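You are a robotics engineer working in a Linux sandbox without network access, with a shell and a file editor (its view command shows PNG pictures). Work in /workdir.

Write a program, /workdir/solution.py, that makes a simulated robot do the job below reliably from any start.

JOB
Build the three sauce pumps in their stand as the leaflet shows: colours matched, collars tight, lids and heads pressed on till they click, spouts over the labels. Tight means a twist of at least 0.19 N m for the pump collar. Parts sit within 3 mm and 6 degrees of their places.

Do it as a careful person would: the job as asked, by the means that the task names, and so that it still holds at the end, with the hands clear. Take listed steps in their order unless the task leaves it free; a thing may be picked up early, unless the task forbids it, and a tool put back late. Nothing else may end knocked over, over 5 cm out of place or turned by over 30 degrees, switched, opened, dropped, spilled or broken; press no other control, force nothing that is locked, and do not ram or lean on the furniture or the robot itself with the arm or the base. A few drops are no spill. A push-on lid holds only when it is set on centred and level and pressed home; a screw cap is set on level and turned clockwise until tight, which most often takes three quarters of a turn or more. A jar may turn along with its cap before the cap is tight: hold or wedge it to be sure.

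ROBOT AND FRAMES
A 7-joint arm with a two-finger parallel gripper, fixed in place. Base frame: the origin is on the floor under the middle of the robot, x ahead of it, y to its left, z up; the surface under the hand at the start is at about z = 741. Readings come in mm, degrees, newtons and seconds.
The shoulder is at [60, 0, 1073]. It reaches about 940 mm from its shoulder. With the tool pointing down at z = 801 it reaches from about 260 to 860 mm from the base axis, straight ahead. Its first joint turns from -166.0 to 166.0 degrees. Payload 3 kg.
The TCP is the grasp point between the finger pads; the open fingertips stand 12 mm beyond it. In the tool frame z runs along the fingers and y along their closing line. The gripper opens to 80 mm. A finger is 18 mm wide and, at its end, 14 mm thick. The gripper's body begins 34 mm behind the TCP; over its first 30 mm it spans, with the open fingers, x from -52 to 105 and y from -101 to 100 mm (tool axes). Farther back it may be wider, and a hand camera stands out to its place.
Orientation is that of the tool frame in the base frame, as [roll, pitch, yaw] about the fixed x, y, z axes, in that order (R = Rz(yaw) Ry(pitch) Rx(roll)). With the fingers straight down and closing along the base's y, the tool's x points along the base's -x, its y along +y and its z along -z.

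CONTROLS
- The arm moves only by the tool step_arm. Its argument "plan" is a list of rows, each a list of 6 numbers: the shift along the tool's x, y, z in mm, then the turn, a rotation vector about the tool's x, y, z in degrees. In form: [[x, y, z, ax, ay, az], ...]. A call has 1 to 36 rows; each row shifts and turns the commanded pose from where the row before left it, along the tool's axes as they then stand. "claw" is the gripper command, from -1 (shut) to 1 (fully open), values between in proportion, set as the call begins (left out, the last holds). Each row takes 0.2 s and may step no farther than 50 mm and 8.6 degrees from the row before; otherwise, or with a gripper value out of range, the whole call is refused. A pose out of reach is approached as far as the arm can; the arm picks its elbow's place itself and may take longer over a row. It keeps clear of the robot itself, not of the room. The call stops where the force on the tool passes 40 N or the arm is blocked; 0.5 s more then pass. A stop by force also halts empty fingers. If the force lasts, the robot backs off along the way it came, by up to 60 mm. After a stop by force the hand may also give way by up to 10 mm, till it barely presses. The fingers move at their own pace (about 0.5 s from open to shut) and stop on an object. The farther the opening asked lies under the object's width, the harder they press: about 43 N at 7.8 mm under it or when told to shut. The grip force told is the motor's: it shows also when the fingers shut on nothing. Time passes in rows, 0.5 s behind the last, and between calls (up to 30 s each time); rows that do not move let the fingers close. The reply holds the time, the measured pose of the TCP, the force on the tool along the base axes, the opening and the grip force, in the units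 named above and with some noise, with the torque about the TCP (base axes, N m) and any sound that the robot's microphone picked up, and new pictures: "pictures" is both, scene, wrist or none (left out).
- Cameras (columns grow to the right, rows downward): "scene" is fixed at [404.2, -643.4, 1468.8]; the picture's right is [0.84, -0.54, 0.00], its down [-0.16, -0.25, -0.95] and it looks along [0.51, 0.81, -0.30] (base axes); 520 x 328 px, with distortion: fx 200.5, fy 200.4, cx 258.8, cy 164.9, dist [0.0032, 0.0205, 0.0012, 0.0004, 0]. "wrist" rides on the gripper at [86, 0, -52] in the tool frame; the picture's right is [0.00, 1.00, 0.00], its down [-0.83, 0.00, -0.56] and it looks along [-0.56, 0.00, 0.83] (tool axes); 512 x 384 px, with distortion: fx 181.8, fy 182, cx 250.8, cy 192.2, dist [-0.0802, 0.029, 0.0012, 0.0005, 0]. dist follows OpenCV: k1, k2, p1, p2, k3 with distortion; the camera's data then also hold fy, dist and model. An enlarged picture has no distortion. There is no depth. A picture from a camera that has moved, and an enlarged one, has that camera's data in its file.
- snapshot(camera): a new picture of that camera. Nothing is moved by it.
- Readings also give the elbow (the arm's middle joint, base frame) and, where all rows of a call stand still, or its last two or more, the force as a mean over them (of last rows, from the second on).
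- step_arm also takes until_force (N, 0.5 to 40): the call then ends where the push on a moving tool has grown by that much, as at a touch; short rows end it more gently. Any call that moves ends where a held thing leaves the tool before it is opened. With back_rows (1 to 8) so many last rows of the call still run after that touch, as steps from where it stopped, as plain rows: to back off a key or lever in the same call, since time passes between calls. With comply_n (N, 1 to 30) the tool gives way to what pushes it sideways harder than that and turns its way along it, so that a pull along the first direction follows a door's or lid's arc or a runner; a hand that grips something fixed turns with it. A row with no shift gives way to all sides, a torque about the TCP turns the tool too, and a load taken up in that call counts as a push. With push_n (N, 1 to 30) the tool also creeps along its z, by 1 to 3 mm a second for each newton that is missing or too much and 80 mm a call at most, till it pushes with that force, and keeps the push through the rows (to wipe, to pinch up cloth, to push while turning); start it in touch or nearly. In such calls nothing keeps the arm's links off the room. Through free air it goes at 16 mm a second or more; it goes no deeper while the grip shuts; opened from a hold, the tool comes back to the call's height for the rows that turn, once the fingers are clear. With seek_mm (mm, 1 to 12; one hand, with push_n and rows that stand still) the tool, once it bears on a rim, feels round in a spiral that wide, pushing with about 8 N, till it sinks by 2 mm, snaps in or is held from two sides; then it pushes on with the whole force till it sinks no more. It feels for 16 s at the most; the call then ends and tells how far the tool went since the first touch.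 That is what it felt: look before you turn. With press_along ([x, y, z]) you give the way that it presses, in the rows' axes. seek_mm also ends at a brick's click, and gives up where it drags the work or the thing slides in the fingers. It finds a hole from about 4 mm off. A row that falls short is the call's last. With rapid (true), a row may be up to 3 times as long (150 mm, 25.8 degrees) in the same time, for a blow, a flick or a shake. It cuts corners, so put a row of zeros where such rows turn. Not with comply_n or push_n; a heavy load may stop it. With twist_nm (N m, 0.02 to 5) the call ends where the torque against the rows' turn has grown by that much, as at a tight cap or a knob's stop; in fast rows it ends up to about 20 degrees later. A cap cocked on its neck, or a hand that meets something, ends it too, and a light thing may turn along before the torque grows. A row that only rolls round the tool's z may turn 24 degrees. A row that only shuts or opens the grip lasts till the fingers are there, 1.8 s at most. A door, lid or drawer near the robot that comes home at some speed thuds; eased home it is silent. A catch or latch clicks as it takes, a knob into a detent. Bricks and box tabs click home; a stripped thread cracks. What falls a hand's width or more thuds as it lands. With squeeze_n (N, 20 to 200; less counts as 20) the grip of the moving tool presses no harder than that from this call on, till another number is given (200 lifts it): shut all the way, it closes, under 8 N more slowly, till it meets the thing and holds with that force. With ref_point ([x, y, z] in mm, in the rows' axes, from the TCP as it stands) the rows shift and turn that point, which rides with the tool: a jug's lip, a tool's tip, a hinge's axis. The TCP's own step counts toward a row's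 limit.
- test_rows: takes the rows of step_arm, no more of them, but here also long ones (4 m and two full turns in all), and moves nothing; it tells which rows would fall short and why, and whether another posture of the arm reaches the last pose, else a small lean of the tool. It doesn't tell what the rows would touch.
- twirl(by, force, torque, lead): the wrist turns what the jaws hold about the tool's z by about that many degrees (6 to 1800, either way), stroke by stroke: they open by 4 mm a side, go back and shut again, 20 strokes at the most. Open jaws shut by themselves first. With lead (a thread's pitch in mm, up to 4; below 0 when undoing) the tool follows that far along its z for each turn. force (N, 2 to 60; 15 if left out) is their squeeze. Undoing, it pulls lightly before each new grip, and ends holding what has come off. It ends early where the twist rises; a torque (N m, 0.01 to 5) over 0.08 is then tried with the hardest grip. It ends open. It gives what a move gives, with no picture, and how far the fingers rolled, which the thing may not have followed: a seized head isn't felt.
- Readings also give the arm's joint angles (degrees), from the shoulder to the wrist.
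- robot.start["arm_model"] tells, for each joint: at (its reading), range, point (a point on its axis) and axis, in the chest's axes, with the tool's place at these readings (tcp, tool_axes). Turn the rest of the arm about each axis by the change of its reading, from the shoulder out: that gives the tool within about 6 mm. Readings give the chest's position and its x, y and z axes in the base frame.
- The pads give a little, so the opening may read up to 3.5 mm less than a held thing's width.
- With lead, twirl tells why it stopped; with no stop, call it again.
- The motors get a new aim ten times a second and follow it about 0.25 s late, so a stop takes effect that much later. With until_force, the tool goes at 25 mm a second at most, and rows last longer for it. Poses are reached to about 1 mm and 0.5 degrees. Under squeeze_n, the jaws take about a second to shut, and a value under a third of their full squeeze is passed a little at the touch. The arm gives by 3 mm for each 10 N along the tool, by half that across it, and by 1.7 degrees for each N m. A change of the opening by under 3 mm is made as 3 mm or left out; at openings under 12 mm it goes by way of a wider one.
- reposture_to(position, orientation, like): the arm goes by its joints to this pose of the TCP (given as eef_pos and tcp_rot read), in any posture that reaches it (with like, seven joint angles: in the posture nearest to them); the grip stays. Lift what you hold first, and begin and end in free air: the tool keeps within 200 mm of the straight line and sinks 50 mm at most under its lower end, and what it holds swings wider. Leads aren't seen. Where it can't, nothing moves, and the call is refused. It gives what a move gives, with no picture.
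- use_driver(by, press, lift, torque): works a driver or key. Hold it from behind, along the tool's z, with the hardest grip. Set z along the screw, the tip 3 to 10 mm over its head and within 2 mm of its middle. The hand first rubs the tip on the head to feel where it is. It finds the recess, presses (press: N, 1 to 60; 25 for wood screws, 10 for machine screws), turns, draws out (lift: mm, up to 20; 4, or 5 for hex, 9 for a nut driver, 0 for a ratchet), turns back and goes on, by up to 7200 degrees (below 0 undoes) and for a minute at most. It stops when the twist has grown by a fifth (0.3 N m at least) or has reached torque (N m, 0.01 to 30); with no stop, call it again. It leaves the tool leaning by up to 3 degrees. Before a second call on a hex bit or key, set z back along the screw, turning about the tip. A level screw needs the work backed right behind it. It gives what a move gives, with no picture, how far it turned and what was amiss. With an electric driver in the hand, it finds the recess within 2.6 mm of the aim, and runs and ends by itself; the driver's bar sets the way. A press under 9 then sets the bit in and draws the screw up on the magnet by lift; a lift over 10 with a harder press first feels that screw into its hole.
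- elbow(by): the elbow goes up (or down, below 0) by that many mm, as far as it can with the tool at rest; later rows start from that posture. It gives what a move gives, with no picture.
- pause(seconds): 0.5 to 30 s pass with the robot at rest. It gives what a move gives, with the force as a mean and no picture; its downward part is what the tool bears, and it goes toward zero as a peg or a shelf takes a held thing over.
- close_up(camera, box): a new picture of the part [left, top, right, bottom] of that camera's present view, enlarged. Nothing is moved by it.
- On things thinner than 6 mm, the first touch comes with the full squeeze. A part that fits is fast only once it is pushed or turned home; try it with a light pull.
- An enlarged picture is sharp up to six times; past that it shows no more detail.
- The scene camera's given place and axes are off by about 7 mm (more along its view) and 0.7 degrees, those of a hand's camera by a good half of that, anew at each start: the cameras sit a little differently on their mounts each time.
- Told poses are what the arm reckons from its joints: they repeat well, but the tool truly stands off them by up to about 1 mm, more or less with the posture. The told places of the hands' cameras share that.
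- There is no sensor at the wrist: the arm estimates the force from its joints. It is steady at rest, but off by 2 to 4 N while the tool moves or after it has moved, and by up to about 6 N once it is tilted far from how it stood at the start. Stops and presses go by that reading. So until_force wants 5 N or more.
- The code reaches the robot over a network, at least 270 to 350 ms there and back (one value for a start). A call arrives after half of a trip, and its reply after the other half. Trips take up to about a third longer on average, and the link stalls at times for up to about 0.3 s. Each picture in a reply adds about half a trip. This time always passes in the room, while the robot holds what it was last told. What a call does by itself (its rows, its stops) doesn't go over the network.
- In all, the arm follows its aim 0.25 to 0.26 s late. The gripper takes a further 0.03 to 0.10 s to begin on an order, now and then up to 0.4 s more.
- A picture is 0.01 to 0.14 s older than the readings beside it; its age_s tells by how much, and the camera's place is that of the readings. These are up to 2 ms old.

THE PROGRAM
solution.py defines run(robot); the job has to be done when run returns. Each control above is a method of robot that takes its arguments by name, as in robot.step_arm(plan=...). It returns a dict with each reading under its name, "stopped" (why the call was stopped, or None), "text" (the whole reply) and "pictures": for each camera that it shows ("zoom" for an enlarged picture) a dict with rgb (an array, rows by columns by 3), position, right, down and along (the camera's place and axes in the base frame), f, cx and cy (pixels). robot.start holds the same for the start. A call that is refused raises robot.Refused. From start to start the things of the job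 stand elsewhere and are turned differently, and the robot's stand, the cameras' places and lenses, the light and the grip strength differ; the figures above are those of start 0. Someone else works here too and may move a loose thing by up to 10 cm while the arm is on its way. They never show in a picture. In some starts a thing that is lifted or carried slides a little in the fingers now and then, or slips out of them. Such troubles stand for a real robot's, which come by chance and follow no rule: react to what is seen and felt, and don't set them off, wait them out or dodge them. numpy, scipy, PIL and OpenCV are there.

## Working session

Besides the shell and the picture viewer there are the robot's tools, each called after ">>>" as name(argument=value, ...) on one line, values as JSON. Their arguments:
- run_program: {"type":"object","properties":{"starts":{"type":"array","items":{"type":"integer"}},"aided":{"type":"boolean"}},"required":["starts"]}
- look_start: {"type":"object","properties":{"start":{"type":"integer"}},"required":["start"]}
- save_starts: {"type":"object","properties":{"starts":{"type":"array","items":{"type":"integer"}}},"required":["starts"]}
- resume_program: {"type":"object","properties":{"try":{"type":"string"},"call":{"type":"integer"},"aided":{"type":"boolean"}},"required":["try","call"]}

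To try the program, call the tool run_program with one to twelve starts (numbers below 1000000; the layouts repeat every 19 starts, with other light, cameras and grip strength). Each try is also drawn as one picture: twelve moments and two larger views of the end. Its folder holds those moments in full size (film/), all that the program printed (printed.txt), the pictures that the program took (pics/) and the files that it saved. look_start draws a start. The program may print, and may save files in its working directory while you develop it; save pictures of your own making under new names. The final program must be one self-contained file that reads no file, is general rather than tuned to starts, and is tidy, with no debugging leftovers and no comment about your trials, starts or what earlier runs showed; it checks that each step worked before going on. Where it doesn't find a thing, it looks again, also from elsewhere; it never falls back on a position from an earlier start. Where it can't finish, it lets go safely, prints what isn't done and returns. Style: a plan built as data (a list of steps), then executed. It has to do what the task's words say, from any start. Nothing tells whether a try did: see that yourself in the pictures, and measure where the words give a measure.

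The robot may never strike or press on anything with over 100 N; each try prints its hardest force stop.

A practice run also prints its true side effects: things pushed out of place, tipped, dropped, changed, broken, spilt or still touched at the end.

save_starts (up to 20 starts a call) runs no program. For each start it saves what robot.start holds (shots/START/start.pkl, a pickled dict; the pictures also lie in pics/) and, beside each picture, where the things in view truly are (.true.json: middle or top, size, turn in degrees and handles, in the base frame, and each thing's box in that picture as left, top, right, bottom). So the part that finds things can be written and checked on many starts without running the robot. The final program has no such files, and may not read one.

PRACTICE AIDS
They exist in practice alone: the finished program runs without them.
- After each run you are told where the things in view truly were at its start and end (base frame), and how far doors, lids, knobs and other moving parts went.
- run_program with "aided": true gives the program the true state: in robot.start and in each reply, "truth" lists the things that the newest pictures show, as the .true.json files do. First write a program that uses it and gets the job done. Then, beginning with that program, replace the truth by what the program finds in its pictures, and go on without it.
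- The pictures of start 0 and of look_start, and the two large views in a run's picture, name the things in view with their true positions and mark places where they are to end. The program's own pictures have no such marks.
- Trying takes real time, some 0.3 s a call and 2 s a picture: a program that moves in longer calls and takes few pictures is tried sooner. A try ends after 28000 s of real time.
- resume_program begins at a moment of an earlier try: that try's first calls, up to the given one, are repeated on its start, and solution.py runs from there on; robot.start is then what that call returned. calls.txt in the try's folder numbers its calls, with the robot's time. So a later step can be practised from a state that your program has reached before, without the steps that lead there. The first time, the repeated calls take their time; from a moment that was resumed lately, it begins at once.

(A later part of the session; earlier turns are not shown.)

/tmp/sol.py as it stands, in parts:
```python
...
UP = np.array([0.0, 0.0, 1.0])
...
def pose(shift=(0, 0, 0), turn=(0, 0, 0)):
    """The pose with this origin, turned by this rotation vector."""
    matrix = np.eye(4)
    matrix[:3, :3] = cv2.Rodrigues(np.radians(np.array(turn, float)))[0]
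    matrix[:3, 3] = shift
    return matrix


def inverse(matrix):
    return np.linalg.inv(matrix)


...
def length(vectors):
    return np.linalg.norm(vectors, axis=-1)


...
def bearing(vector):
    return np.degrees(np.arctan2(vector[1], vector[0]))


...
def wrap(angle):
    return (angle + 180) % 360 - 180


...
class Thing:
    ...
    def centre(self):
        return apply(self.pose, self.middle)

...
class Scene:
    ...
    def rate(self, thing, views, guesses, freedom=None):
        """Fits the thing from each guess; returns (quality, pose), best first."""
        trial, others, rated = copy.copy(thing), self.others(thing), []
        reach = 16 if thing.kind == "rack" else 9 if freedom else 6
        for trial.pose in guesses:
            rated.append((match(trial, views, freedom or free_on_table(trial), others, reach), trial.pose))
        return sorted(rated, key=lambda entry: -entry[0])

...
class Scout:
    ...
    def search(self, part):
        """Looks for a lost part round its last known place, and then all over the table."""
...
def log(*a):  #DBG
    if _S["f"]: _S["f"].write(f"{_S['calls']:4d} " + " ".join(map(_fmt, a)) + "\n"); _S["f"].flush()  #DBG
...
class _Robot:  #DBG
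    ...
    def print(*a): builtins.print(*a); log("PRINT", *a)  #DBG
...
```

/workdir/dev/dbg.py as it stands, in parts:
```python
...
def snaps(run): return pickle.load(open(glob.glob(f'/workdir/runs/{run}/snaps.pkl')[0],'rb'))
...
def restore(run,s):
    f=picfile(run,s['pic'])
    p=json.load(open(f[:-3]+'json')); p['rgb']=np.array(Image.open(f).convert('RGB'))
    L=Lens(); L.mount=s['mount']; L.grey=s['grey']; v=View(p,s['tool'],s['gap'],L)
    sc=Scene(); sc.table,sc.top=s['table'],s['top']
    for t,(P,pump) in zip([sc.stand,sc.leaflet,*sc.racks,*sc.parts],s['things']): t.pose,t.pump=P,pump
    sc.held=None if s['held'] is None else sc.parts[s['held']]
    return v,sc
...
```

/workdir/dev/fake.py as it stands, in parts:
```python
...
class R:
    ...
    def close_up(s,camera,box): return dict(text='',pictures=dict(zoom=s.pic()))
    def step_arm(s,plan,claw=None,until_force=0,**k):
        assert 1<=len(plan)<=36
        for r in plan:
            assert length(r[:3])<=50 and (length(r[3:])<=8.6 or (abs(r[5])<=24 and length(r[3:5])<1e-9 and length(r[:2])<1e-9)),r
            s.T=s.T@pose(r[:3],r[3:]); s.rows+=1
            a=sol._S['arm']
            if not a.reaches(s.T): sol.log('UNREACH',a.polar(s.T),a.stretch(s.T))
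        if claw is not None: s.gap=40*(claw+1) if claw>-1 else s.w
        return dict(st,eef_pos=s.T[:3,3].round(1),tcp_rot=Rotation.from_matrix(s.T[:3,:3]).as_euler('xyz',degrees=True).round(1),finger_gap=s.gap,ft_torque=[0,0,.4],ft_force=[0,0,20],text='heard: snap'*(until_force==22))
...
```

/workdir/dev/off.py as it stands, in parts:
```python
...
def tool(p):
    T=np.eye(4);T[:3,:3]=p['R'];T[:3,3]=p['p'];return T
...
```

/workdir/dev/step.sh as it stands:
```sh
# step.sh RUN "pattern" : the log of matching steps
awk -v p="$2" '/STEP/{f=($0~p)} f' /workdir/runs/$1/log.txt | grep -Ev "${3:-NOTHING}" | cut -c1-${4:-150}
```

View /workdir/v/a.png

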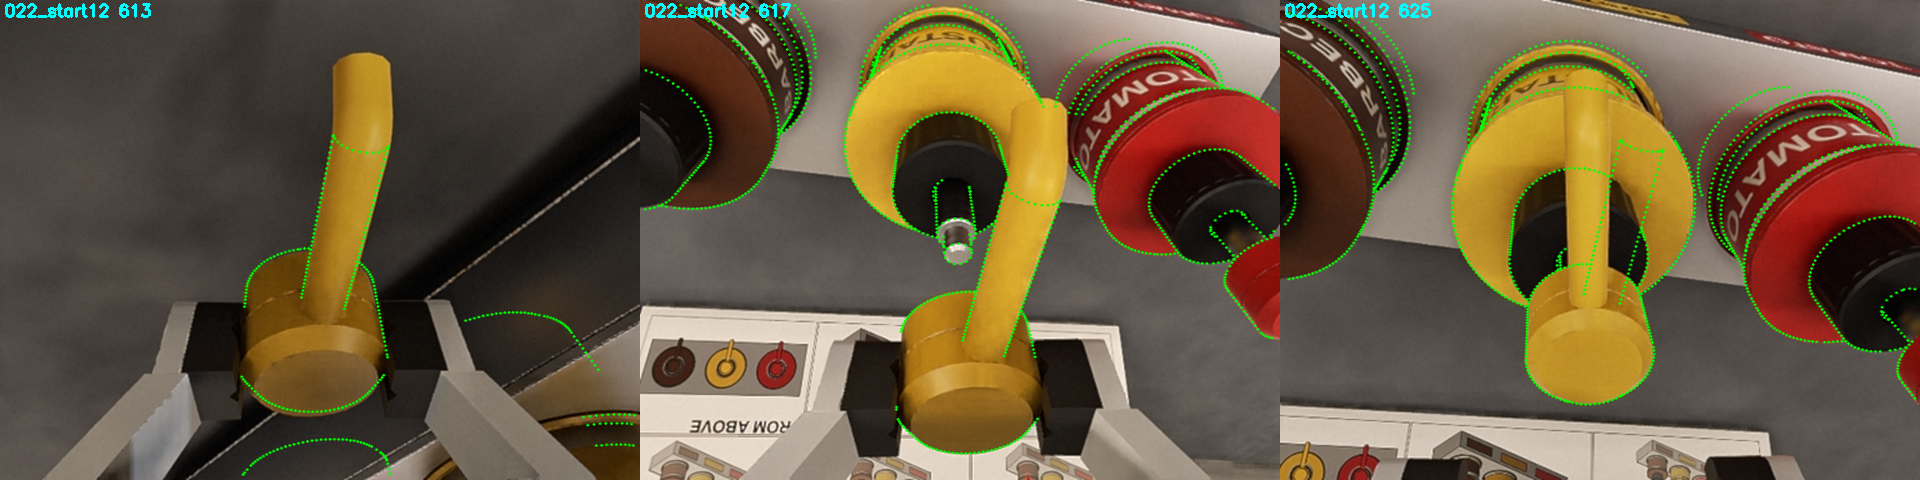

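```bash
cd /workdir; for n in 1 10 16 12 18; do echo "== $n"; sh dev/step.sh 022_start$n "tighten" "true|pump (plunger|barrel|[a-z]* lid)|   >|pushed" 400 | sed -E 's/stopped in row [0-9]+: the (torque|force)[^[]* ([0-9.]+ \[)/STOP-\1 \2/; s/ 0\./ ./g; s/-0\./-./g' | awk '/pump collar/{printf "h%s ", $(NF-1); next} {print}' | sed -E 's/ +[0-9]+ turned//' | cut -c1-150; done
```

```text
== 1
 279 STEP tighten collar tomato
h113.46 None 138.11 [2.3 -.2 11.4] [0.25 .11 .33] .23
h111.36 None 136.01 [-.3 -2.3 10.6] [0.10 .12 .09] .10
h108.90 None 134.71 [-.9 -2.0 12.7] [0.19 .19 .19] .19
h107.82 STOP-torque 135.51 [-.7 -3.0 3.7] [0.43 .36] .40
h107.50 None 130.21 [-2.8 -4.9 25.8] [0.37 .27 .33 .66 .45 .46 .71 .37 .51 .68 .47 .44] .51
 377 STEP tighten collar mustard
h113.74 None 138.51 [2.4 -1.0 13.1] [0.36 .22 .06] .21
h111.47 None 136.21 [0.1 -.3 13.2] [0.16 .34 .02] .17
h109.14 None 135.11 [0.8 -.6 12.2] [0.23 .26 .27] .25
h107.78 STOP-torque 135.01 [0.8 -.2 3.5] [0.62 .34 .43 .72 .31 .19] .43
h107.84 None 130.41 [-5.7 -7.9 26.4] [0.20 .53 .59 .38 .37 .35 .46 .68 .38 .34 .61 .44] .45
 485 STEP tighten collar barbecue
h113.81 None 138.31 [0.7 -.9 9.6] [0.09 -.03 .04] .03
h111.72 None 136.51 [0.5 .6 12.9] [0.06 .03 .11] .07
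h109.34 None 134.31 [0.7 .3 13.4] [0.14 -.01 .21] .11
h108.09 STOP-torque 135.11 [0.4 -2.8 4.1] [0.32 .42 .45 .40 .51 .41 .56 .33 .56 .55 .24 .37] .44
h107.93 None 131.71 [-6.1 -.7 27.0] [0.23 .43 .46 .69 .50 .60 .82 .51 .69 .56 .47 .56] .59
== 10
 282 STEP tighten collar tomato
h114.17 None 138.15 [-1.5 .7 11.7] [-.06 -.15 .02] -.06
h111.87 None 135.75 [-1.0 -.1 11.0] [0.09 -.05 .08] .04
h109.41 None 133.95 [-2.0 1.7 12.9] [-.09 .13 .22] .09
h107.89 None 130.65 [-7.2 -9.1 26.7] [0.11 .04 .16 .30 .31 .18 .24 .49 .23 .38 .52 .46] .35
h107.73 None 130.65 [-4.2 .7 28.6] [0.21 .28 .29 .17 .18 .35 .30 .25 .08 .26 .44 .21] .26
h107.99 None 130.45 [-6.1 .8 29.9] [0.20 .41 .23 .42 .23 .35 .38 .23 .28 .36 .21 .32] .29
 410 STEP tighten collar mustard
h113.95 None 138.95 [-.8 .1 12.7] [-.25 .00 .00] -.08
h111.76 None 136.15 [-.6 -.2 14.0] [0.04 -.15 .05] -.02
h109.57 None 135.35 [-2.5 2.3 15.3] [-.05 .10 .35] .13
h107.98 STOP-torque 135.55 [-2.4 -.3 4.7] [0.09] .09
h107.77 None 131.85 [-7.7 .8 31.9] [0.25 .25 .45 .29 .21 .31 .19 .33 .27 .24 .44 .27] .28
 504 STEP tighten collar barbecue
h113.92 None 137.85 [-1.5 1.4 15.4] [-.08 .11 -.03] .00
h111.57 None 136.55 [2.0 -.3 14.2] [-.03 -.01 -.01] -.02
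h109.33 None 134.25 [-2.9 .2 15.6] [-.03 .05 .10] .04
h107.96 None 134.95 [-7.7 -5.4 29.8] [0.25 .34 .42 .26 .21 .27 .21 .13 .20 .18 .27 .30] .22
h107.79 None 130.25 [-5.0 -.1 31.8] [0.40 .33 .28 .18 .15 .20 .36 .30 .24 .15 .34 .24] .25
h108.06 None 131.25 [-7.1 2.8 30.1] [0.27 .17 .43 .19 .24 .39 .18 .41 .36 .36 .47 .48] .36
== 16
 289 STEP tighten collar tomato
h113.87 None 137.82 [-2.5 -1.6 13.0] [0.10 -.03 .19] .09
h111.50 None 136.32 [-1.8 -2.8 12.5] [-.19 .07 .16] .01
h109.21 None 134.32 [-3.0 -1.2 10.7] [-.09 .07 .10] .03
h107.89 None 130.22 [-1.3 -7.5 21.6] [0.44 .36 .15 .27 .32 .24 .12 .15 .30 .27 .22 .11] .22
h107.86 STOP-torque 131.92 [-.8 -2.3 4.3] [0.25 .39 .37 .39 .41 .20 .14 .37 .35 -.01 -.01] .23
h107.75 None 131.42 [-6.9 -7.4 30.4] [0.36 .25 .44 .34 .21 .31 .43 .48 .32 .09 .38 .35] .32
 415 STEP tighten collar mustard
h113.78 None 138.12 [-1.3 -3.3 11.3] [-.04 .03 .11] .03
h111.47 None 135.92 [-1.2 -1.9 12.3] [0.11 .08 -.01] .06
h109.00 None 134.32 [-1.3 -2.2 12.7] [-.10 .11 -.03] -.01
h108.04 STOP-torque 135.12 [-2.9 -3.1 5.0] [0.49 .69 .43 .42 .61 .31 -.08] .41
h107.96 STOP-torque 134.82 [-3.3 -3.6 2.5] [0.41 .27 .06] .25
h107.91 None 132.72 [-3.1 -1.5 28.9] [-.10 .08 .11 .03 .38 .24 .33 .25 .21 .28 .39 .19] .28
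 527 STEP tighten collar barbecue
h113.56 None 138.42 [-1.0 -.7 10.8] [0.09 -.21 -.16] -.09
h111.34 None 136.22 [-1.6 -1.0 11.5] [0.01 .14 .01] .05
h108.93 None 134.82 [-1.3 -4.0 11.9] [-.03 .10 .16] .08
h107.99 STOP-torque 135.52 [-1.5 -1.6 2.9] [0.30 .15] .22
h108.06 None 132.32 [-6.6 -2.7 29.1] [0.23 .17 -.05 .16 .44 .26 .32 .29 .41 .59 .28 .13] .34
== 12
 286 STEP tighten collar tomato
h113.69 None 137.80 [-3.0 -1.2 13.5] [0.21 .08 .22] .17
h111.71 None 135.70 [-1.3 -3.4 12.1] [0.24 .23 .28] .25
h109.24 None 134.10 [-4.9 -3.0 14.0] [0.16 .38 .31] .28
h108.20 None 130.80 [-3.3 -5.5 21.7] [0.55 .55 .68 .59 .51 .58 .44 .45 .34 .30 .56 .55] .47
h107.86 None 130.70 [-9.1 -8.1 30.9] [0.63 .66 .84 .60 .70 .73 .61 .58 .70 .58 .56 .69] .64
 405 STEP tighten collar mustard
h113.94 None 138.10 [-4.3 -2.7 13.0] [0.23 .23 .21] .22
h111.75 None 135.80 [-2.0 -1.4 12.8] [0.32 .17 .42] .30
h109.52 None 135.60 [-4.8 -3.8 12.2] [0.40 .29 .30] .33
h107.73 None 132.50 [-4.2 -9.4 26.4] [0.50 .58 .52 .59 .45 .58 .59 .48 .58 .56 .54 .81] .57
h108.07 None 130.90 [-7.5 -5.0 30.2] [0.60 .58 .70 .59 .45 .42 .69 .43 .58 .60 .45 .58] .52
 511 STEP tighten collar barbecue
h113.66 None 137.60 [0.0 -1.2 9.4] [0.33 .26 .14] .24
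h111.83 None 136.00 [-3.6 -1.9 10.7] [0.23 .15 -.02] .12
h109.51 None 135.50 [-.6 -.6 13.4] [0.37 .15 .18] .23
h108.00 STOP-torque 132.70 [-2.2 -2.8 3.5] [0.23] .23
h108.21 None 131.00 [-13.7 -9.3 30.5] [0.47 .60 .66 .51 .49 .60 .57 .72 .65 .73 .73 .70] .65
== 18
 304 STEP tighten collar tomato
h113.48 None 138.54 [1.1 -.8 9.9] [-.09 .04 -.18] -.08
h111.76 None 136.34 [1.4 -.8 14.3] [-.14 -.11 -.08] -.11
h109.25 None 134.14 [0.1 1.5 12.4] [-.15 .02 -.10] -.08
h107.78 None 130.34 [-7.9 -3.6 25.9] [0.45 .31 .28 .17 .10 .13 .27 .14 .36 .15 .25 .27] .21
h108.04 STOP-torque 135.34 [-.9 -1.2 3.8] [0.24 .49 .43 .24 .48 .35 .27 .39 .15 .11 .01] .25
h108.13 None 130.34 [-5.1 1.7 29.3] [0.42 .37 .21 .42 .08 .17 .20 .22 .38 .35 .14 .34] .23
 410 PRINT Setback: the collar doesn't get tight
h107.64 None 133.04 [-4.6 -.5 11.7] [0.01] .01
h107.94 None 130.44 [-6.8 -6.3 25.2] [0.15 .29 .22 .26 .19 .03 .23 .17 .35 .29 .19 .28] .22
h108.20 None 133.44 [-4.8 -1.6 27.4] [0.04 .08 .38 .25 .33 .29 .33 .24 .36 .31 .19 .34] .30
 490 STEP tighten collar mustard
h113.37 None 138.64 [1.7 .0 14.2] [-.05 -.19 -.10] -.11
h111.56 None 136.34 [-.1 .5 12.8] [0.00 -.02 .04] .01
h109.59 None 135.14 [-.7 .0 17.2] [-.09 .07 .05] .01
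h107.94 None 130.74 [-7.4 -3.6 26.6] [0.20 .16 .04 .12 .09 .26 .13 .25 .32 .52 .37 .12] .26
h107.92 None 130.74 [-12.1 -.2 31.4] [0.24 .52 .23 .38 .44 .26 .36 .48 .51 .45 .57 .43] .44
 595 STEP tighten collar barbecue
h113.74 None 139.24 [1.0 -1.5 10.7] [-.06 -.03 -.12] -.07
h111.44 None 136.04 [1.0 -.3 12.6] [0.03 -.06 .01] -.01
h109.43 None 134.74 [0.7 .3 11.8] [-.03 .02 -.20] -.07
h108.09 None 130.74 [-11.3 -2.4 27.2] [0.14 .22 .25 .26 .12 .19 .25 .32 .23 .16 .34 .40] .25
h108.21 None 130.74 [-11.2 3.0 29.8] [0.38 .21 .27 .38 .26 .18 .09 .34 .25 .37 .35 .31] .27
h107.99 STOP-force 132.74 [-2.5 -.6 1.8] [0.09] .09
 692 PRINT Setback: the collar doesn't get tight
h108.03 None 134.44 [-4.1 3.3 11.8] [-.07] -.07
h107.95 None 135.44 [-10.7 -4.6 29.0] [0.09 -.04 .20 .31 .22 .34 .19 .15 .29 .27 .29 .26] .25
h107.96 None 130.74 [-13.5 3.0 27.5] [0.36 .27 .08 .28 .18 .24 .35 .10 .22 .30 .36 .63] .30
```

```bash
cd /workdir; cat > dev/t22.py <<'E'
import re,glob,sys,numpy as np
def rows(f):
    out=[]
    for l in open(f):
        v=[np.array(eval(x)) for x in re.findall(r'\[[^\[\]]*\]',l)]
        gap=float(re.search(r'\] (\S+) q',l).group(1))
        out.append(dict(n=int(l.split()[0]),p=v[-5],r=v[-4],F=v[-3],T=v[-2],q=v[-1],gap=gap,l=l))
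    return out
if __name__=='__main__':
    D=[]
    for f in glob.glob('/workdir/runs/02[12]_*/moves.txt'):
        R=rows(f)
        for a,b in zip(R,R[1:]):
            if max(abs(a['F'][2]),abs(b['F'][2]))<4.5 and 'twist' not in a['l']+b['l']: D.append((np.abs(b['q']-a['q']).sum(),b['T'][2]-a['T'][2],b['F'][2]-a['F'][2]))
    D=np.array(D)
    for lo,hi in zip([0,.05,.25,.5,1,2,4,8,16,50],[.05,.25,.5,1,2,4,8,16,50,1e4]):
        m=(D[:,0]>=lo)&(D[:,0]<hi); print(lo,hi,m.sum(),D[m,1].std().round(3),D[m,2].std().round(2))
E
python3 dev/t22.py; awk '$1>=338 && $1<=366' runs/022_start18/moves.txt | sed 's/step_arm//; s/q\[.*//' | cut -c1-150
```

```text
0 0.05 291 0.025 0.54
0.05 0.25 472 0.036 0.63
0.25 0.5 321 0.057 1.07
0.5 1 524 0.091 1.23
1 2 664 0.101 1.25
2 4 630 0.106 1.23
4 8 484 0.136 1.42
8 16 1052 0.146 1.41
16 50 751 0.129 1.25
50 10000.0 1109 0.13 1.11
338  1 {} 564.7 [653.1, 213.4, 873.4] [180.0, -0.3, 24.7] F[-0.1, -1.2, 12.4] T[0.0, 0.09, 0.02] 40.6 
339  4 {'twist_nm': 0.5} 566.3 [653.6, 214.1, 872.7] [-179.7, 0.3, -67.4] F[-1.3, 0.3, 12.0] T[-0.27, -0.26, -0.15] 40.5 
340  4 {'twist_nm': 0.5} 568.5 [654.0, 214.0, 871.6] [179.7, 0.2, -159.1] F[0.8, 2.6, 10.6] T[-0.29, 0.25, 0.02] 40.1 
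341  4 {'twist_nm': 0.5} 570.1 [653.8, 213.8, 871.7] [179.8, -0.1, 108.8] F[0.1, 1.5, 12.4] T[-0.49, 0.1, -0.1] 40.1 
342  2 {} 571.3 [653.8, 213.9, 871.8] [179.8, -0.1, 108.6] F[1.1, 2.0, 1.4] T[-0.42, 0.1, -0.2] 40.1 
343  1 {'claw': 0.3999999999999999} 572.6 [653.8, 213.9, 871.7] [179.8, -0.1, 108.6] F[1.4, 2.0, 0.8] T[-0.37, 0.1, -0.2] 56.3 
344  2 {} 573.8 [653.7, 213.7, 896.5] [179.8, -0.1, 108.6] F[1.4, 0.4, -0.3] T[0.05, 0.15, -0.29] 56.3 
345  6 {} 575.8 [653.5, 213.8, 896.5] [179.9, 0.3, -140.2] F[0.9, 0.8, -0.3] T[-0.11, 0.14, -0.02] 56.3 
347  5 {'until_force': 7.0} 578.2 [654.0, 214.5, 871.7] [179.9, 0.3, -140.4] F[0.5, 1.2, 1.2] T[-0.05, -0.05, 0.04] 56.3 
348  1 {'claw': -1.0} 580.0 [654.0, 214.5, 871.8] [179.9, 0.3, -140.4] F[0.5, 0.9, 1.1] T[-0.03, -0.06, 0.05] 41.0 
349  4 {} 581.6 [654.5, 214.7, 871.7] [179.9, 0.5, -140.3] F[-7.1, -1.7, 20.5] T[-0.04, 0.04, 0.08] 41.0 
350  1 {} 582.6 [654.8, 214.8, 871.0] [180.0, 0.8, -140.2] F[-5.6, -0.9, 24.1] T[-0.13, -0.09, 0.1] 41.0 
351  1 {} 583.6 [655.0, 215.0, 869.7] [180.0, 0.8, -140.1] F[-6.5, -2.3, 25.6] T[-0.05, -0.1, 0.12] 41.1 
352  1 {'twist_nm': 0.5} 584.7 [654.8, 215.2, 869.7] [179.9, 0.7, -147.7] F[-6.1, -3.3, 24.3] T[-0.05, 0.05, 0.45] 41.0 
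353  1 {'twist_nm': 0.5} 585.7 [655.4, 215.5, 869.6] [179.9, 0.5, -155.8] F[-6.2, -1.3, 24.6] T[-0.17, -0.05, 0.31] 41.0 
354  1 {'twist_nm': 0.5} 586.8 [655.0, 214.9, 869.6] [179.9, 0.8, -163.7] F[-2.9, -0.7, 26.4] T[-0.25, 0.25, 0.28] 41.0 
355  1 {'twist_nm': 0.5} 587.8 [655.4, 214.9, 868.4] [179.8, 0.4, -171.8] F[-2.2, -1.0, 22.8] T[-0.43, 0.06, 0.17] 41.5 
356  1 {'twist_nm': 0.5} 588.8 [655.8, 215.0, 868.3] [179.8, 0.5, -179.8] F[-3.9, -0.3, 22.9] T[-0.33, -0.02, 0.1] 41.1 
357  1 {'twist_nm': 0.5} 589.8 [655.5, 214.7, 868.2] [179.7, 0.3, 172.5] F[-5.8, -3.1, 25.2] T[-0.29, -0.03, 0.13] 41.3 
358  1 {'twist_nm': 0.5} 590.9 [655.5, 214.4, 868.3] [179.8, 0.2, 164.1] F[-5.4, -3.0, 24.5] T[-0.35, 0.0, 0.27] 41.3 
359  1 {'twist_nm': 0.5} 591.9 [655.6, 214.5, 868.3] [179.7, 0.2, 156.1] F[-8.0, -3.1, 23.5] T[-0.28, -0.12, 0.14] 41.3 
360  1 {'twist_nm': 0.5} 592.9 [655.0, 213.7, 868.0] [179.7, 0.3, 148.4] F[-6.8, -3.5, 24.2] T[-0.43, 0.18, 0.36] 41.3 
361  1 {'twist_nm': 0.5} 594.0 [655.2, 213.4, 868.0] [179.7, 0.1, 140.0] F[-5.3, -2.7, 26.5] T[-0.37, 0.29, 0.15] 41.3 
362  1 {'twist_nm': 0.5} 595.1 [655.3, 213.6, 868.0] [179.6, 0.0, 132.4] F[-5.5, -3.8, 23.2] T[-0.26, 0.18, 0.25] 41.3 
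363  1 {'twist_nm': 0.5} 596.1 [655.1, 213.3, 867.9] [179.7, 0.0, 124.3] F[-7.9, -3.6, 25.9] T[-0.4, 0.15, 0.27] 41.3 
364  3 {} 597.5 [655.1, 213.2, 868.2] [179.7, 0.0, 124.0] F[-0.5, 1.1, 3.5] T[-0.34, 0.1, -0.11] 41.3 
365  1 {'claw': 0.3999999999999999} 598.8 [655.1, 213.7, 868.3] [179.6, 0.1, 124.0] F[0.3, 1.5, 3.1] T[-0.25, 0.16, -0.17] 56.3 
366  2 {} 600.0 [654.7, 213.9, 891.9] [179.7, 0.1, 124.0] F[-1.1, 0.9, 1.6] T[-0.14, -0.17, -0.21] 56.3 
```

```bash
cd /workdir/dev; cat > t23.py <<'E'
from t22 import *
A=[]
for d in sorted(glob.glob(f'/workdir/runs/{sys.argv[1]}_*')):
    R=rows(d+'/moves.txt'); S=[(int(l.split()[0]),l) for l in open(d+'/log.txt') if 'STEP' in l or 'END' in l]
    for (a,l),(b,_) in zip(S,S[1:]):
        if 'tighten' not in l or a==b: continue
        Q=[r for r in R if a<r['n']<=b]; free=[r['T'][2] for r in Q if r['gap']>50]
        out=[];run=[]
        for i,r in enumerate(Q):
            if 'twist' in r['l']: run.append(r)
            else:
                if len(run)==12 and run[-1]['F'][2]>15:
                    o=next(x for x in Q[i:] if x['gap']>50); m=np.mean([x['T'][2] for x in run[-8:]])-np.mean(free)
                    F=np.mean([x['F'] for x in run[-8:]],0); A.append((m,run[-1]['T'][2]-o['T'][2],F[2],np.hypot(*F[:2]))); out.append(f"{m:.2f}/{A[-1][1]:.2f}({F[2]:.0f},{np.hypot(*F[:2]):.0f})")
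                run=[]
        print(d[-8:],f"{np.mean(free):.2f}±{np.std(free):.2f} n{len(free)}",*out)
A=np.array(A);print(A.mean(0),A.std(0))
E
python3 t23.py 022
```

```text
2_start1 0.16±0.11 n21 0.35/0.33(26,5)
2_start1 0.15±0.07 n21 0.31/0.26(26,8)
2_start1 0.14±0.07 n20 0.45/0.38(29,7)
_start10 -0.04±0.07 n24 0.39/0.45(24,6) 0.30/0.32(27,3) 0.34/0.50(30,5)
_start10 -0.04±0.07 n21 0.32/0.45(29,5)
_start10 -0.06±0.07 n27 0.28/0.45(29,8) 0.31/0.44(28,4) 0.42/0.45(27,7)
_start12 0.17±0.09 n22 0.30/0.27(20,4) 0.48/0.57(29,10)
_start12 0.19±0.15 n21 0.38/0.55(27,8) 0.33/0.50(28,9)
_start12 0.14±0.11 n20 0.51/0.51(28,11)
_start16 -0.01±0.11 n24 0.22/0.28(20,5) 0.33/0.40(30,8)
_start16 -0.04±0.13 n24 0.32/0.12(28,3)
_start16 -0.01±0.14 n21 0.35/0.29(29,9)
_start18 -0.09±0.11 n39 0.30/0.44(24,7) 0.33/0.36(28,5) 0.31/0.32(23,6) 0.39/0.35(26,5)
_start18 -0.09±0.13 n20 0.35/0.35(26,5) 0.53/0.59(29,9)
_start18 -0.13±0.12 n39 0.38/0.57(25,5) 0.40/0.50(27,8) 0.38/0.53(27,7) 0.43/0.56(27,8)
2_start9 nan±nan n0
[ 0.3618031   0.41689655 26.75948276  6.52489799] [0.06877433 0.11326208 2.50526096 1.97782435]
numpy/_core/fromnumeric.py:3860: RuntimeWarning: Mean of empty slice.
  return _methods._mean(a, axis=axis, dtype=dtype,
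numpy/_core/_methods.py:144: RuntimeWarning: invalid value encountered in scalar divide
  ret = ret.dtype.type(ret / rcount)
numpy/_core/_methods.py:222: RuntimeWarning: Degrees of freedom <= 0 for slice
  ret = _var(a, axis=axis, dtype=dtype, out=out, ddof=ddof,
numpy/_core/_methods.py:180: RuntimeWarning: invalid value encountered in divide
  arrmean = um.true_divide(arrmean, div, out=arrmean,
numpy/_core/_methods.py:214: RuntimeWarning: invalid value encountered in scalar divide
  ret = ret.dtype.type(ret / rcount)
```

```bash
cd /workdir; awk '$1>=309' runs/022_start9/log.txt | grep -Ev "true|pump|grip|verify" | head -48 | cut -c1-190; grep -E "^(3[2-9][0-9]|4[0-9][0-9]) " runs/022_start9/moves.txt | awk '$3>8' | sed -E 's/step_arm//; s/F\[.*T\[[^]]*\]//' | cut -c1-170 | head -20
```

```text
 311 PRINT Setback: the plunger is not where it was
 312 spot [736.6 196.3 739.2] 0.00 [704.8 16.2 760.1 -8.0 2.5 18.2]
 318 confirm False
 383 STEP tighten collar tomato
 383 STEP install collar mustard
 383 grasp 17.76 6.67 1 [473.5 51.9 760.2 -0.0 0.0 -0.0]
 386 confirm True [352.0 373.3 739.2] [0.14 0.54] 0.00
 388 confirm True [352.1 373.2 739.2] [0.06 -0.07] 0.00
 391 closed 40.10 [-2.0 -0.4 0.4]
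 395 PRINT Setback: the plunger is not where it was
 398 PRINT Setback: the plunger is not where it was
 401 PRINT Setback: the plunger is not where it was
 404 PRINT Setback: the plunger is not where it was
 407 PRINT Setback: the plunger is not where it was
 410 PRINT Setback: the plunger is not where it was
 411 spot [736.6 196.3 739.2] 0.00 [703.6 16.2 761.2 -4.4 0.1 0.3]
 414 PRINT Setback: the arm fell short of its aim
 415 spot [736.6 196.3 739.2] 0.00 [705.8 16.2 760.2 -3.9 1.4 22.3]
 418    > step_arm ['out of reach, approached as far as the arm can: row 2 (row 2: the arm is stretched; short by 3.0 mm and 5.0 de'] 40.60
 418 PRINT Setback: the arm fell short of its aim
 419 spot [736.6 196.3 739.2] 0.00 [705.3 16.1 757.9 -63.9 35.2 17.0]
 420    > step_arm ['stopped in row 14: the force on the tool passed its limit at 60 N (the readings are from after the stop); the '] 40.60
 420 PRINT Setback: stopped in row 14: the force on the tool passed its limit at 60 N (the readings are from after the stop); the commanded pose is now the measured one
 421 spot [736.6 196.3 739.2] 0.00 [705.3 16.1 757.9 -63.9 35.2 17.0]
 422    > step_arm ['stopped in row 9: the force on the tool passed its limit at 61 N (the readings are from after the stop); the c'] 40.60
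 422 PRINT Setback: stopped in row 9: the force on the tool passed its limit at 61 N (the readings are from after the stop); the commanded pose is now the measured one
 423 spot [736.6 196.3 739.2] 0.00 [705.3 16.1 757.9 -63.9 35.2 17.0]
 424 PRINT Setback: the arm fell short of its aim
 425 spot [736.6 196.3 739.2] 0.00 [705.3 16.1 757.9 -63.9 35.2 17.0]
 426 PRINT Setback: the arm fell short of its aim
 427 STEP tighten collar mustard
 427 spot [736.6 196.3 739.2] 0.00 [705.3 16.1 757.9 -63.9 35.2 17.0]
 428 PRINT Setback: the arm fell short of its aim
 429 spot [736.6 196.3 739.2] 0.00 [705.3 16.1 757.9 -63.9 35.2 17.0]
 430 PRINT Setback: the arm fell short of its aim
 431 spot [736.6 196.3 739.2] 0.00 [705.3 16.1 757.9 -63.9 35.2 17.0]
 432 PRINT Setback: the arm fell short of its aim
 433 spot [736.6 196.3 739.2] 0.00 [705.3 16.1 757.9 -63.9 35.2 17.0]
 434    > step_arm ['stopped in row 9: the force on the tool passed its limit at 40 N (the readings are from after the stop); the c'] 40.60
 434 PRINT Setback: stopped in row 9: the force on the tool passed its limit at 40 N (the readings are from after the stop); the commanded pose is now the measured one
 435 spot [736.6 196.3 739.2] 0.00 [705.3 16.1 757.9 -63.9 35.2 17.0]
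 438 PRINT Setback: the arm fell short of its aim
 439 PRINT Setback: there is no room to put the collar down
 440 STEP install collar barbecue
 440 STEP tighten collar barbecue
 440 STEP install barbecue head barbecue
 440 STEP aim_spout barbecue head barbecue
 440 STEP install tomato head tomato
342  9 {'claw': 1} 583.8 [277.7, 602.0, 1000.3] [179.9, -0.1, -109.9]  80.0 q[59.9, 19.9, 11.4, 102.7, -4.4, 57.9, 2.8]
344  10 {'claw': 1} 587.9 [534.1, 430.2, 1000.2] [179.9, -0.1, -137.8]  80.0 q[44.2, 19.6, -2.2, 102.7, 0.9, 57.7, -0.6]
346  10 {'claw': 1} 591.3 [679.8, 156.9, 999.0] [179.7, -0.2, -166.0]  80.0 q[25.7, 20.1, -12.9, 102.8, 5.5, 57.9, -3.4]
363  9 {'claw': 1} 621.6 [567.6, 300.4, 969.2] [179.9, 0.2, -149.5]  80.0 q[37.4, 13.7, -7.1, 116.6, 2.4, 49.6, -1.6]
377  9 {'claw': 1} 639.6 [456.3, 447.3, 969.1] [-179.9, 0.1, -131.6]  80.0 q[48.2, 14.9, 0.3, 114.7, -0.2, 50.3, 0.2]
387  27 {'until_force': 7.0} 661.6 [351.2, 372.4, 798.6] [180.0, -0.3, -128.2]  80.0 q[50.2, 19.7, 1.5, 141.6, -1.6, 19.1, 1.4]
390  10 {'until_force': 7.0} 666.3 [351.8, 372.5, 761.0] [180.0, -0.3, -128.2]  56.0 q[50.4, 26.0, 1.2, 139.9, -2.2, 14.4, 1.8]
394  12 {} 673.5 [544.8, 442.0, 963.0] [180.0, -0.5, -104.4]  40.1 q[42.0, 25.0, 0.4, 100.2, -0.5, 55.3, -32.9]
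412  14 {} 695.6 [736.4, 196.5, 794.8] [179.7, 0.3, -168.4]  40.3 q[26.0, 49.0, -11.8, 87.9, 13.2, 44.1, -2.9]
415  13 {} 701.6 [740.8, 197.5, 931.4] [-179.9, -23.0, -167.9]  40.6 q[19.9, 60.9, -10.0, 41.5, 9.2, 101.1, 1.0]
416  9 {} 704.3 [739.3, 197.3, 794.9] [-179.8, -22.3, -167.5]  40.6 q[20.2, 68.2, -8.8, 48.4, 9.0, 86.3, 0.3]
419  13 {} 709.5 [725.2, 192.1, 936.2] [-179.7, -26.3, -167.9]  40.6 q[19.5, 58.6, -8.5, 44.8, 7.7, 103.2, 1.2]
420  14 {} 713.4 [736.6, 196.3, 801.8] [179.5, -39.5, 132.5]  40.6 q[10.0, 65.2, -4.3, 56.1, 35.7, 85.3, 43.4]
421  12 {} 716.7 [737.1, 197.0, 938.8] [179.4, -39.5, 132.6]  40.6 q[9.3, 53.4, -3.9, 57.6, 34.5, 94.2, 48.6]
422  9 {} 719.6 [737.5, 196.4, 800.7] [179.0, -39.3, 133.2]  40.6 q[9.2, 65.4, -2.7, 55.9, 34.3, 84.8, 43.4]
423  13 {} 723.0 [737.1, 196.6, 938.9] [179.4, -39.5, 133.0]  40.6 q[8.4, 53.6, -2.4, 57.3, 33.3, 94.1, 48.8]
424  9 {} 725.7 [742.4, 196.2, 796.7] [175.9, -37.7, 134.9]  40.6 q[8.5, 64.4, -1.3, 58.3, 33.6, 80.8, 41.6]
425  13 {} 729.2 [744.6, 197.6, 929.2] [179.7, -39.1, 132.2]  40.6 q[7.7, 56.3, -0.9, 53.8, 32.1, 94.1, 50.2]
426  9 {} 731.9 [741.8, 197.1, 795.2] [176.4, -38.0, 134.6]  40.6 q[9.1, 65.0, -2.3, 57.5, 34.4, 81.6, 41.8]
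427  13 {} 735.3 [744.3, 198.6, 931.1] [179.7, -39.1, 132.3]  40.6 q[8.3, 56.0, -2.0, 54.1, 32.8, 94.3, 50.0]
```

```bash
cd /workdir/dev; cat > t24.py <<'E'
from dbg import *
for d in sorted(glob.glob('/workdir/runs/022_*')):
    run=d.split('/')[-1]
    for s in snaps(run):
        if s['tag']!='seat': continue
        v,sc=restore(run,s); head=min((p for p in sc.parts if p.pose is not None and not p.pump),key=lambda p:length(p.centre()-v.tool[:3,3]))
        if head.kind!='head': continue
        R=sc.rate(head,[v],[head.pose@pose(turn=a*UP) for a in range(-177,180,7)],(2,2,1,0,0,5))
        sp=[bearing((inverse(sc.stand.pose)@P)[:,0]) for _,P in R]
        k=next(i for i in range(len(R)) if abs(wrap(sp[i]-sp[0]))>3)
        print(run,head,f"{R[0][0]:.2f} {sp[0]:.1f} | {R[k][0]:.2f} {sp[k]:.1f} | in tool {bearing((inverse(v.tool)@head.pose)[:,1]):.0f}")
E
python3 t24.py; cd ..; for n in 1 10 16 12 18; do sh dev/step.sh 022_start$n "install .* lid" | grep -E "lower|seat" | awk '{printf "%s ", $2=="seat"? "s"$4 : $8}'; echo; done
```

```text
022_start1 tomato head 0.88 0.2 | 0.63 153.2 | in tool 11
022_start1 mustard head 0.84 -1.7 | 0.59 -119.7 | in tool -151
022_start1 barbecue head 0.92 -1.4 | 0.70 152.1 | in tool 2
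022_start10 mustard head 0.92 -0.2 | 0.62 -164.4 | in tool -161
022_start10 barbecue head 0.95 0.9 | 0.72 -179.8 | in tool -36
022_start10 tomato head 0.96 -0.0 | 0.63 60.7 | in tool -154
022_start12 tomato head 0.96 0.1 | 0.59 25.6 | in tool 169
022_start12 mustard head 0.92 11.5 | 0.61 -15.5 | in tool -169
022_start12 barbecue head 0.92 0.2 | 0.65 -12.2 | in tool -158
022_start16 mustard head 0.95 0.1 | 0.72 -165.2 | in tool -13
022_start16 barbecue head 0.97 0.3 | 0.68 -139.6 | in tool 11
022_start16 tomato head 0.94 -0.0 | 0.63 -15.8 | in tool -160
022_start18 barbecue head 0.88 2.1 | 0.53 16.9 | in tool -144
022_start18 tomato head 0.93 0.6 | 0.61 -9.8 | in tool 150
022_start18 mustard head 0.92 0.5 | 0.67 155.7 | in tool 12
6.4] s0.28 6.5] s0.49 7.0] s0.08 
5.9] s-0.05 6.3] s0.17 6.3] s-0.27 
6.6] s0.28 6.3] s0.25 6.5] s0.21 
6.2] s0.20 6.0] s-0.00 6.0] s-0.24 
6.2] s0.09 6.7] s0.10 6.2] s-0.06 
```

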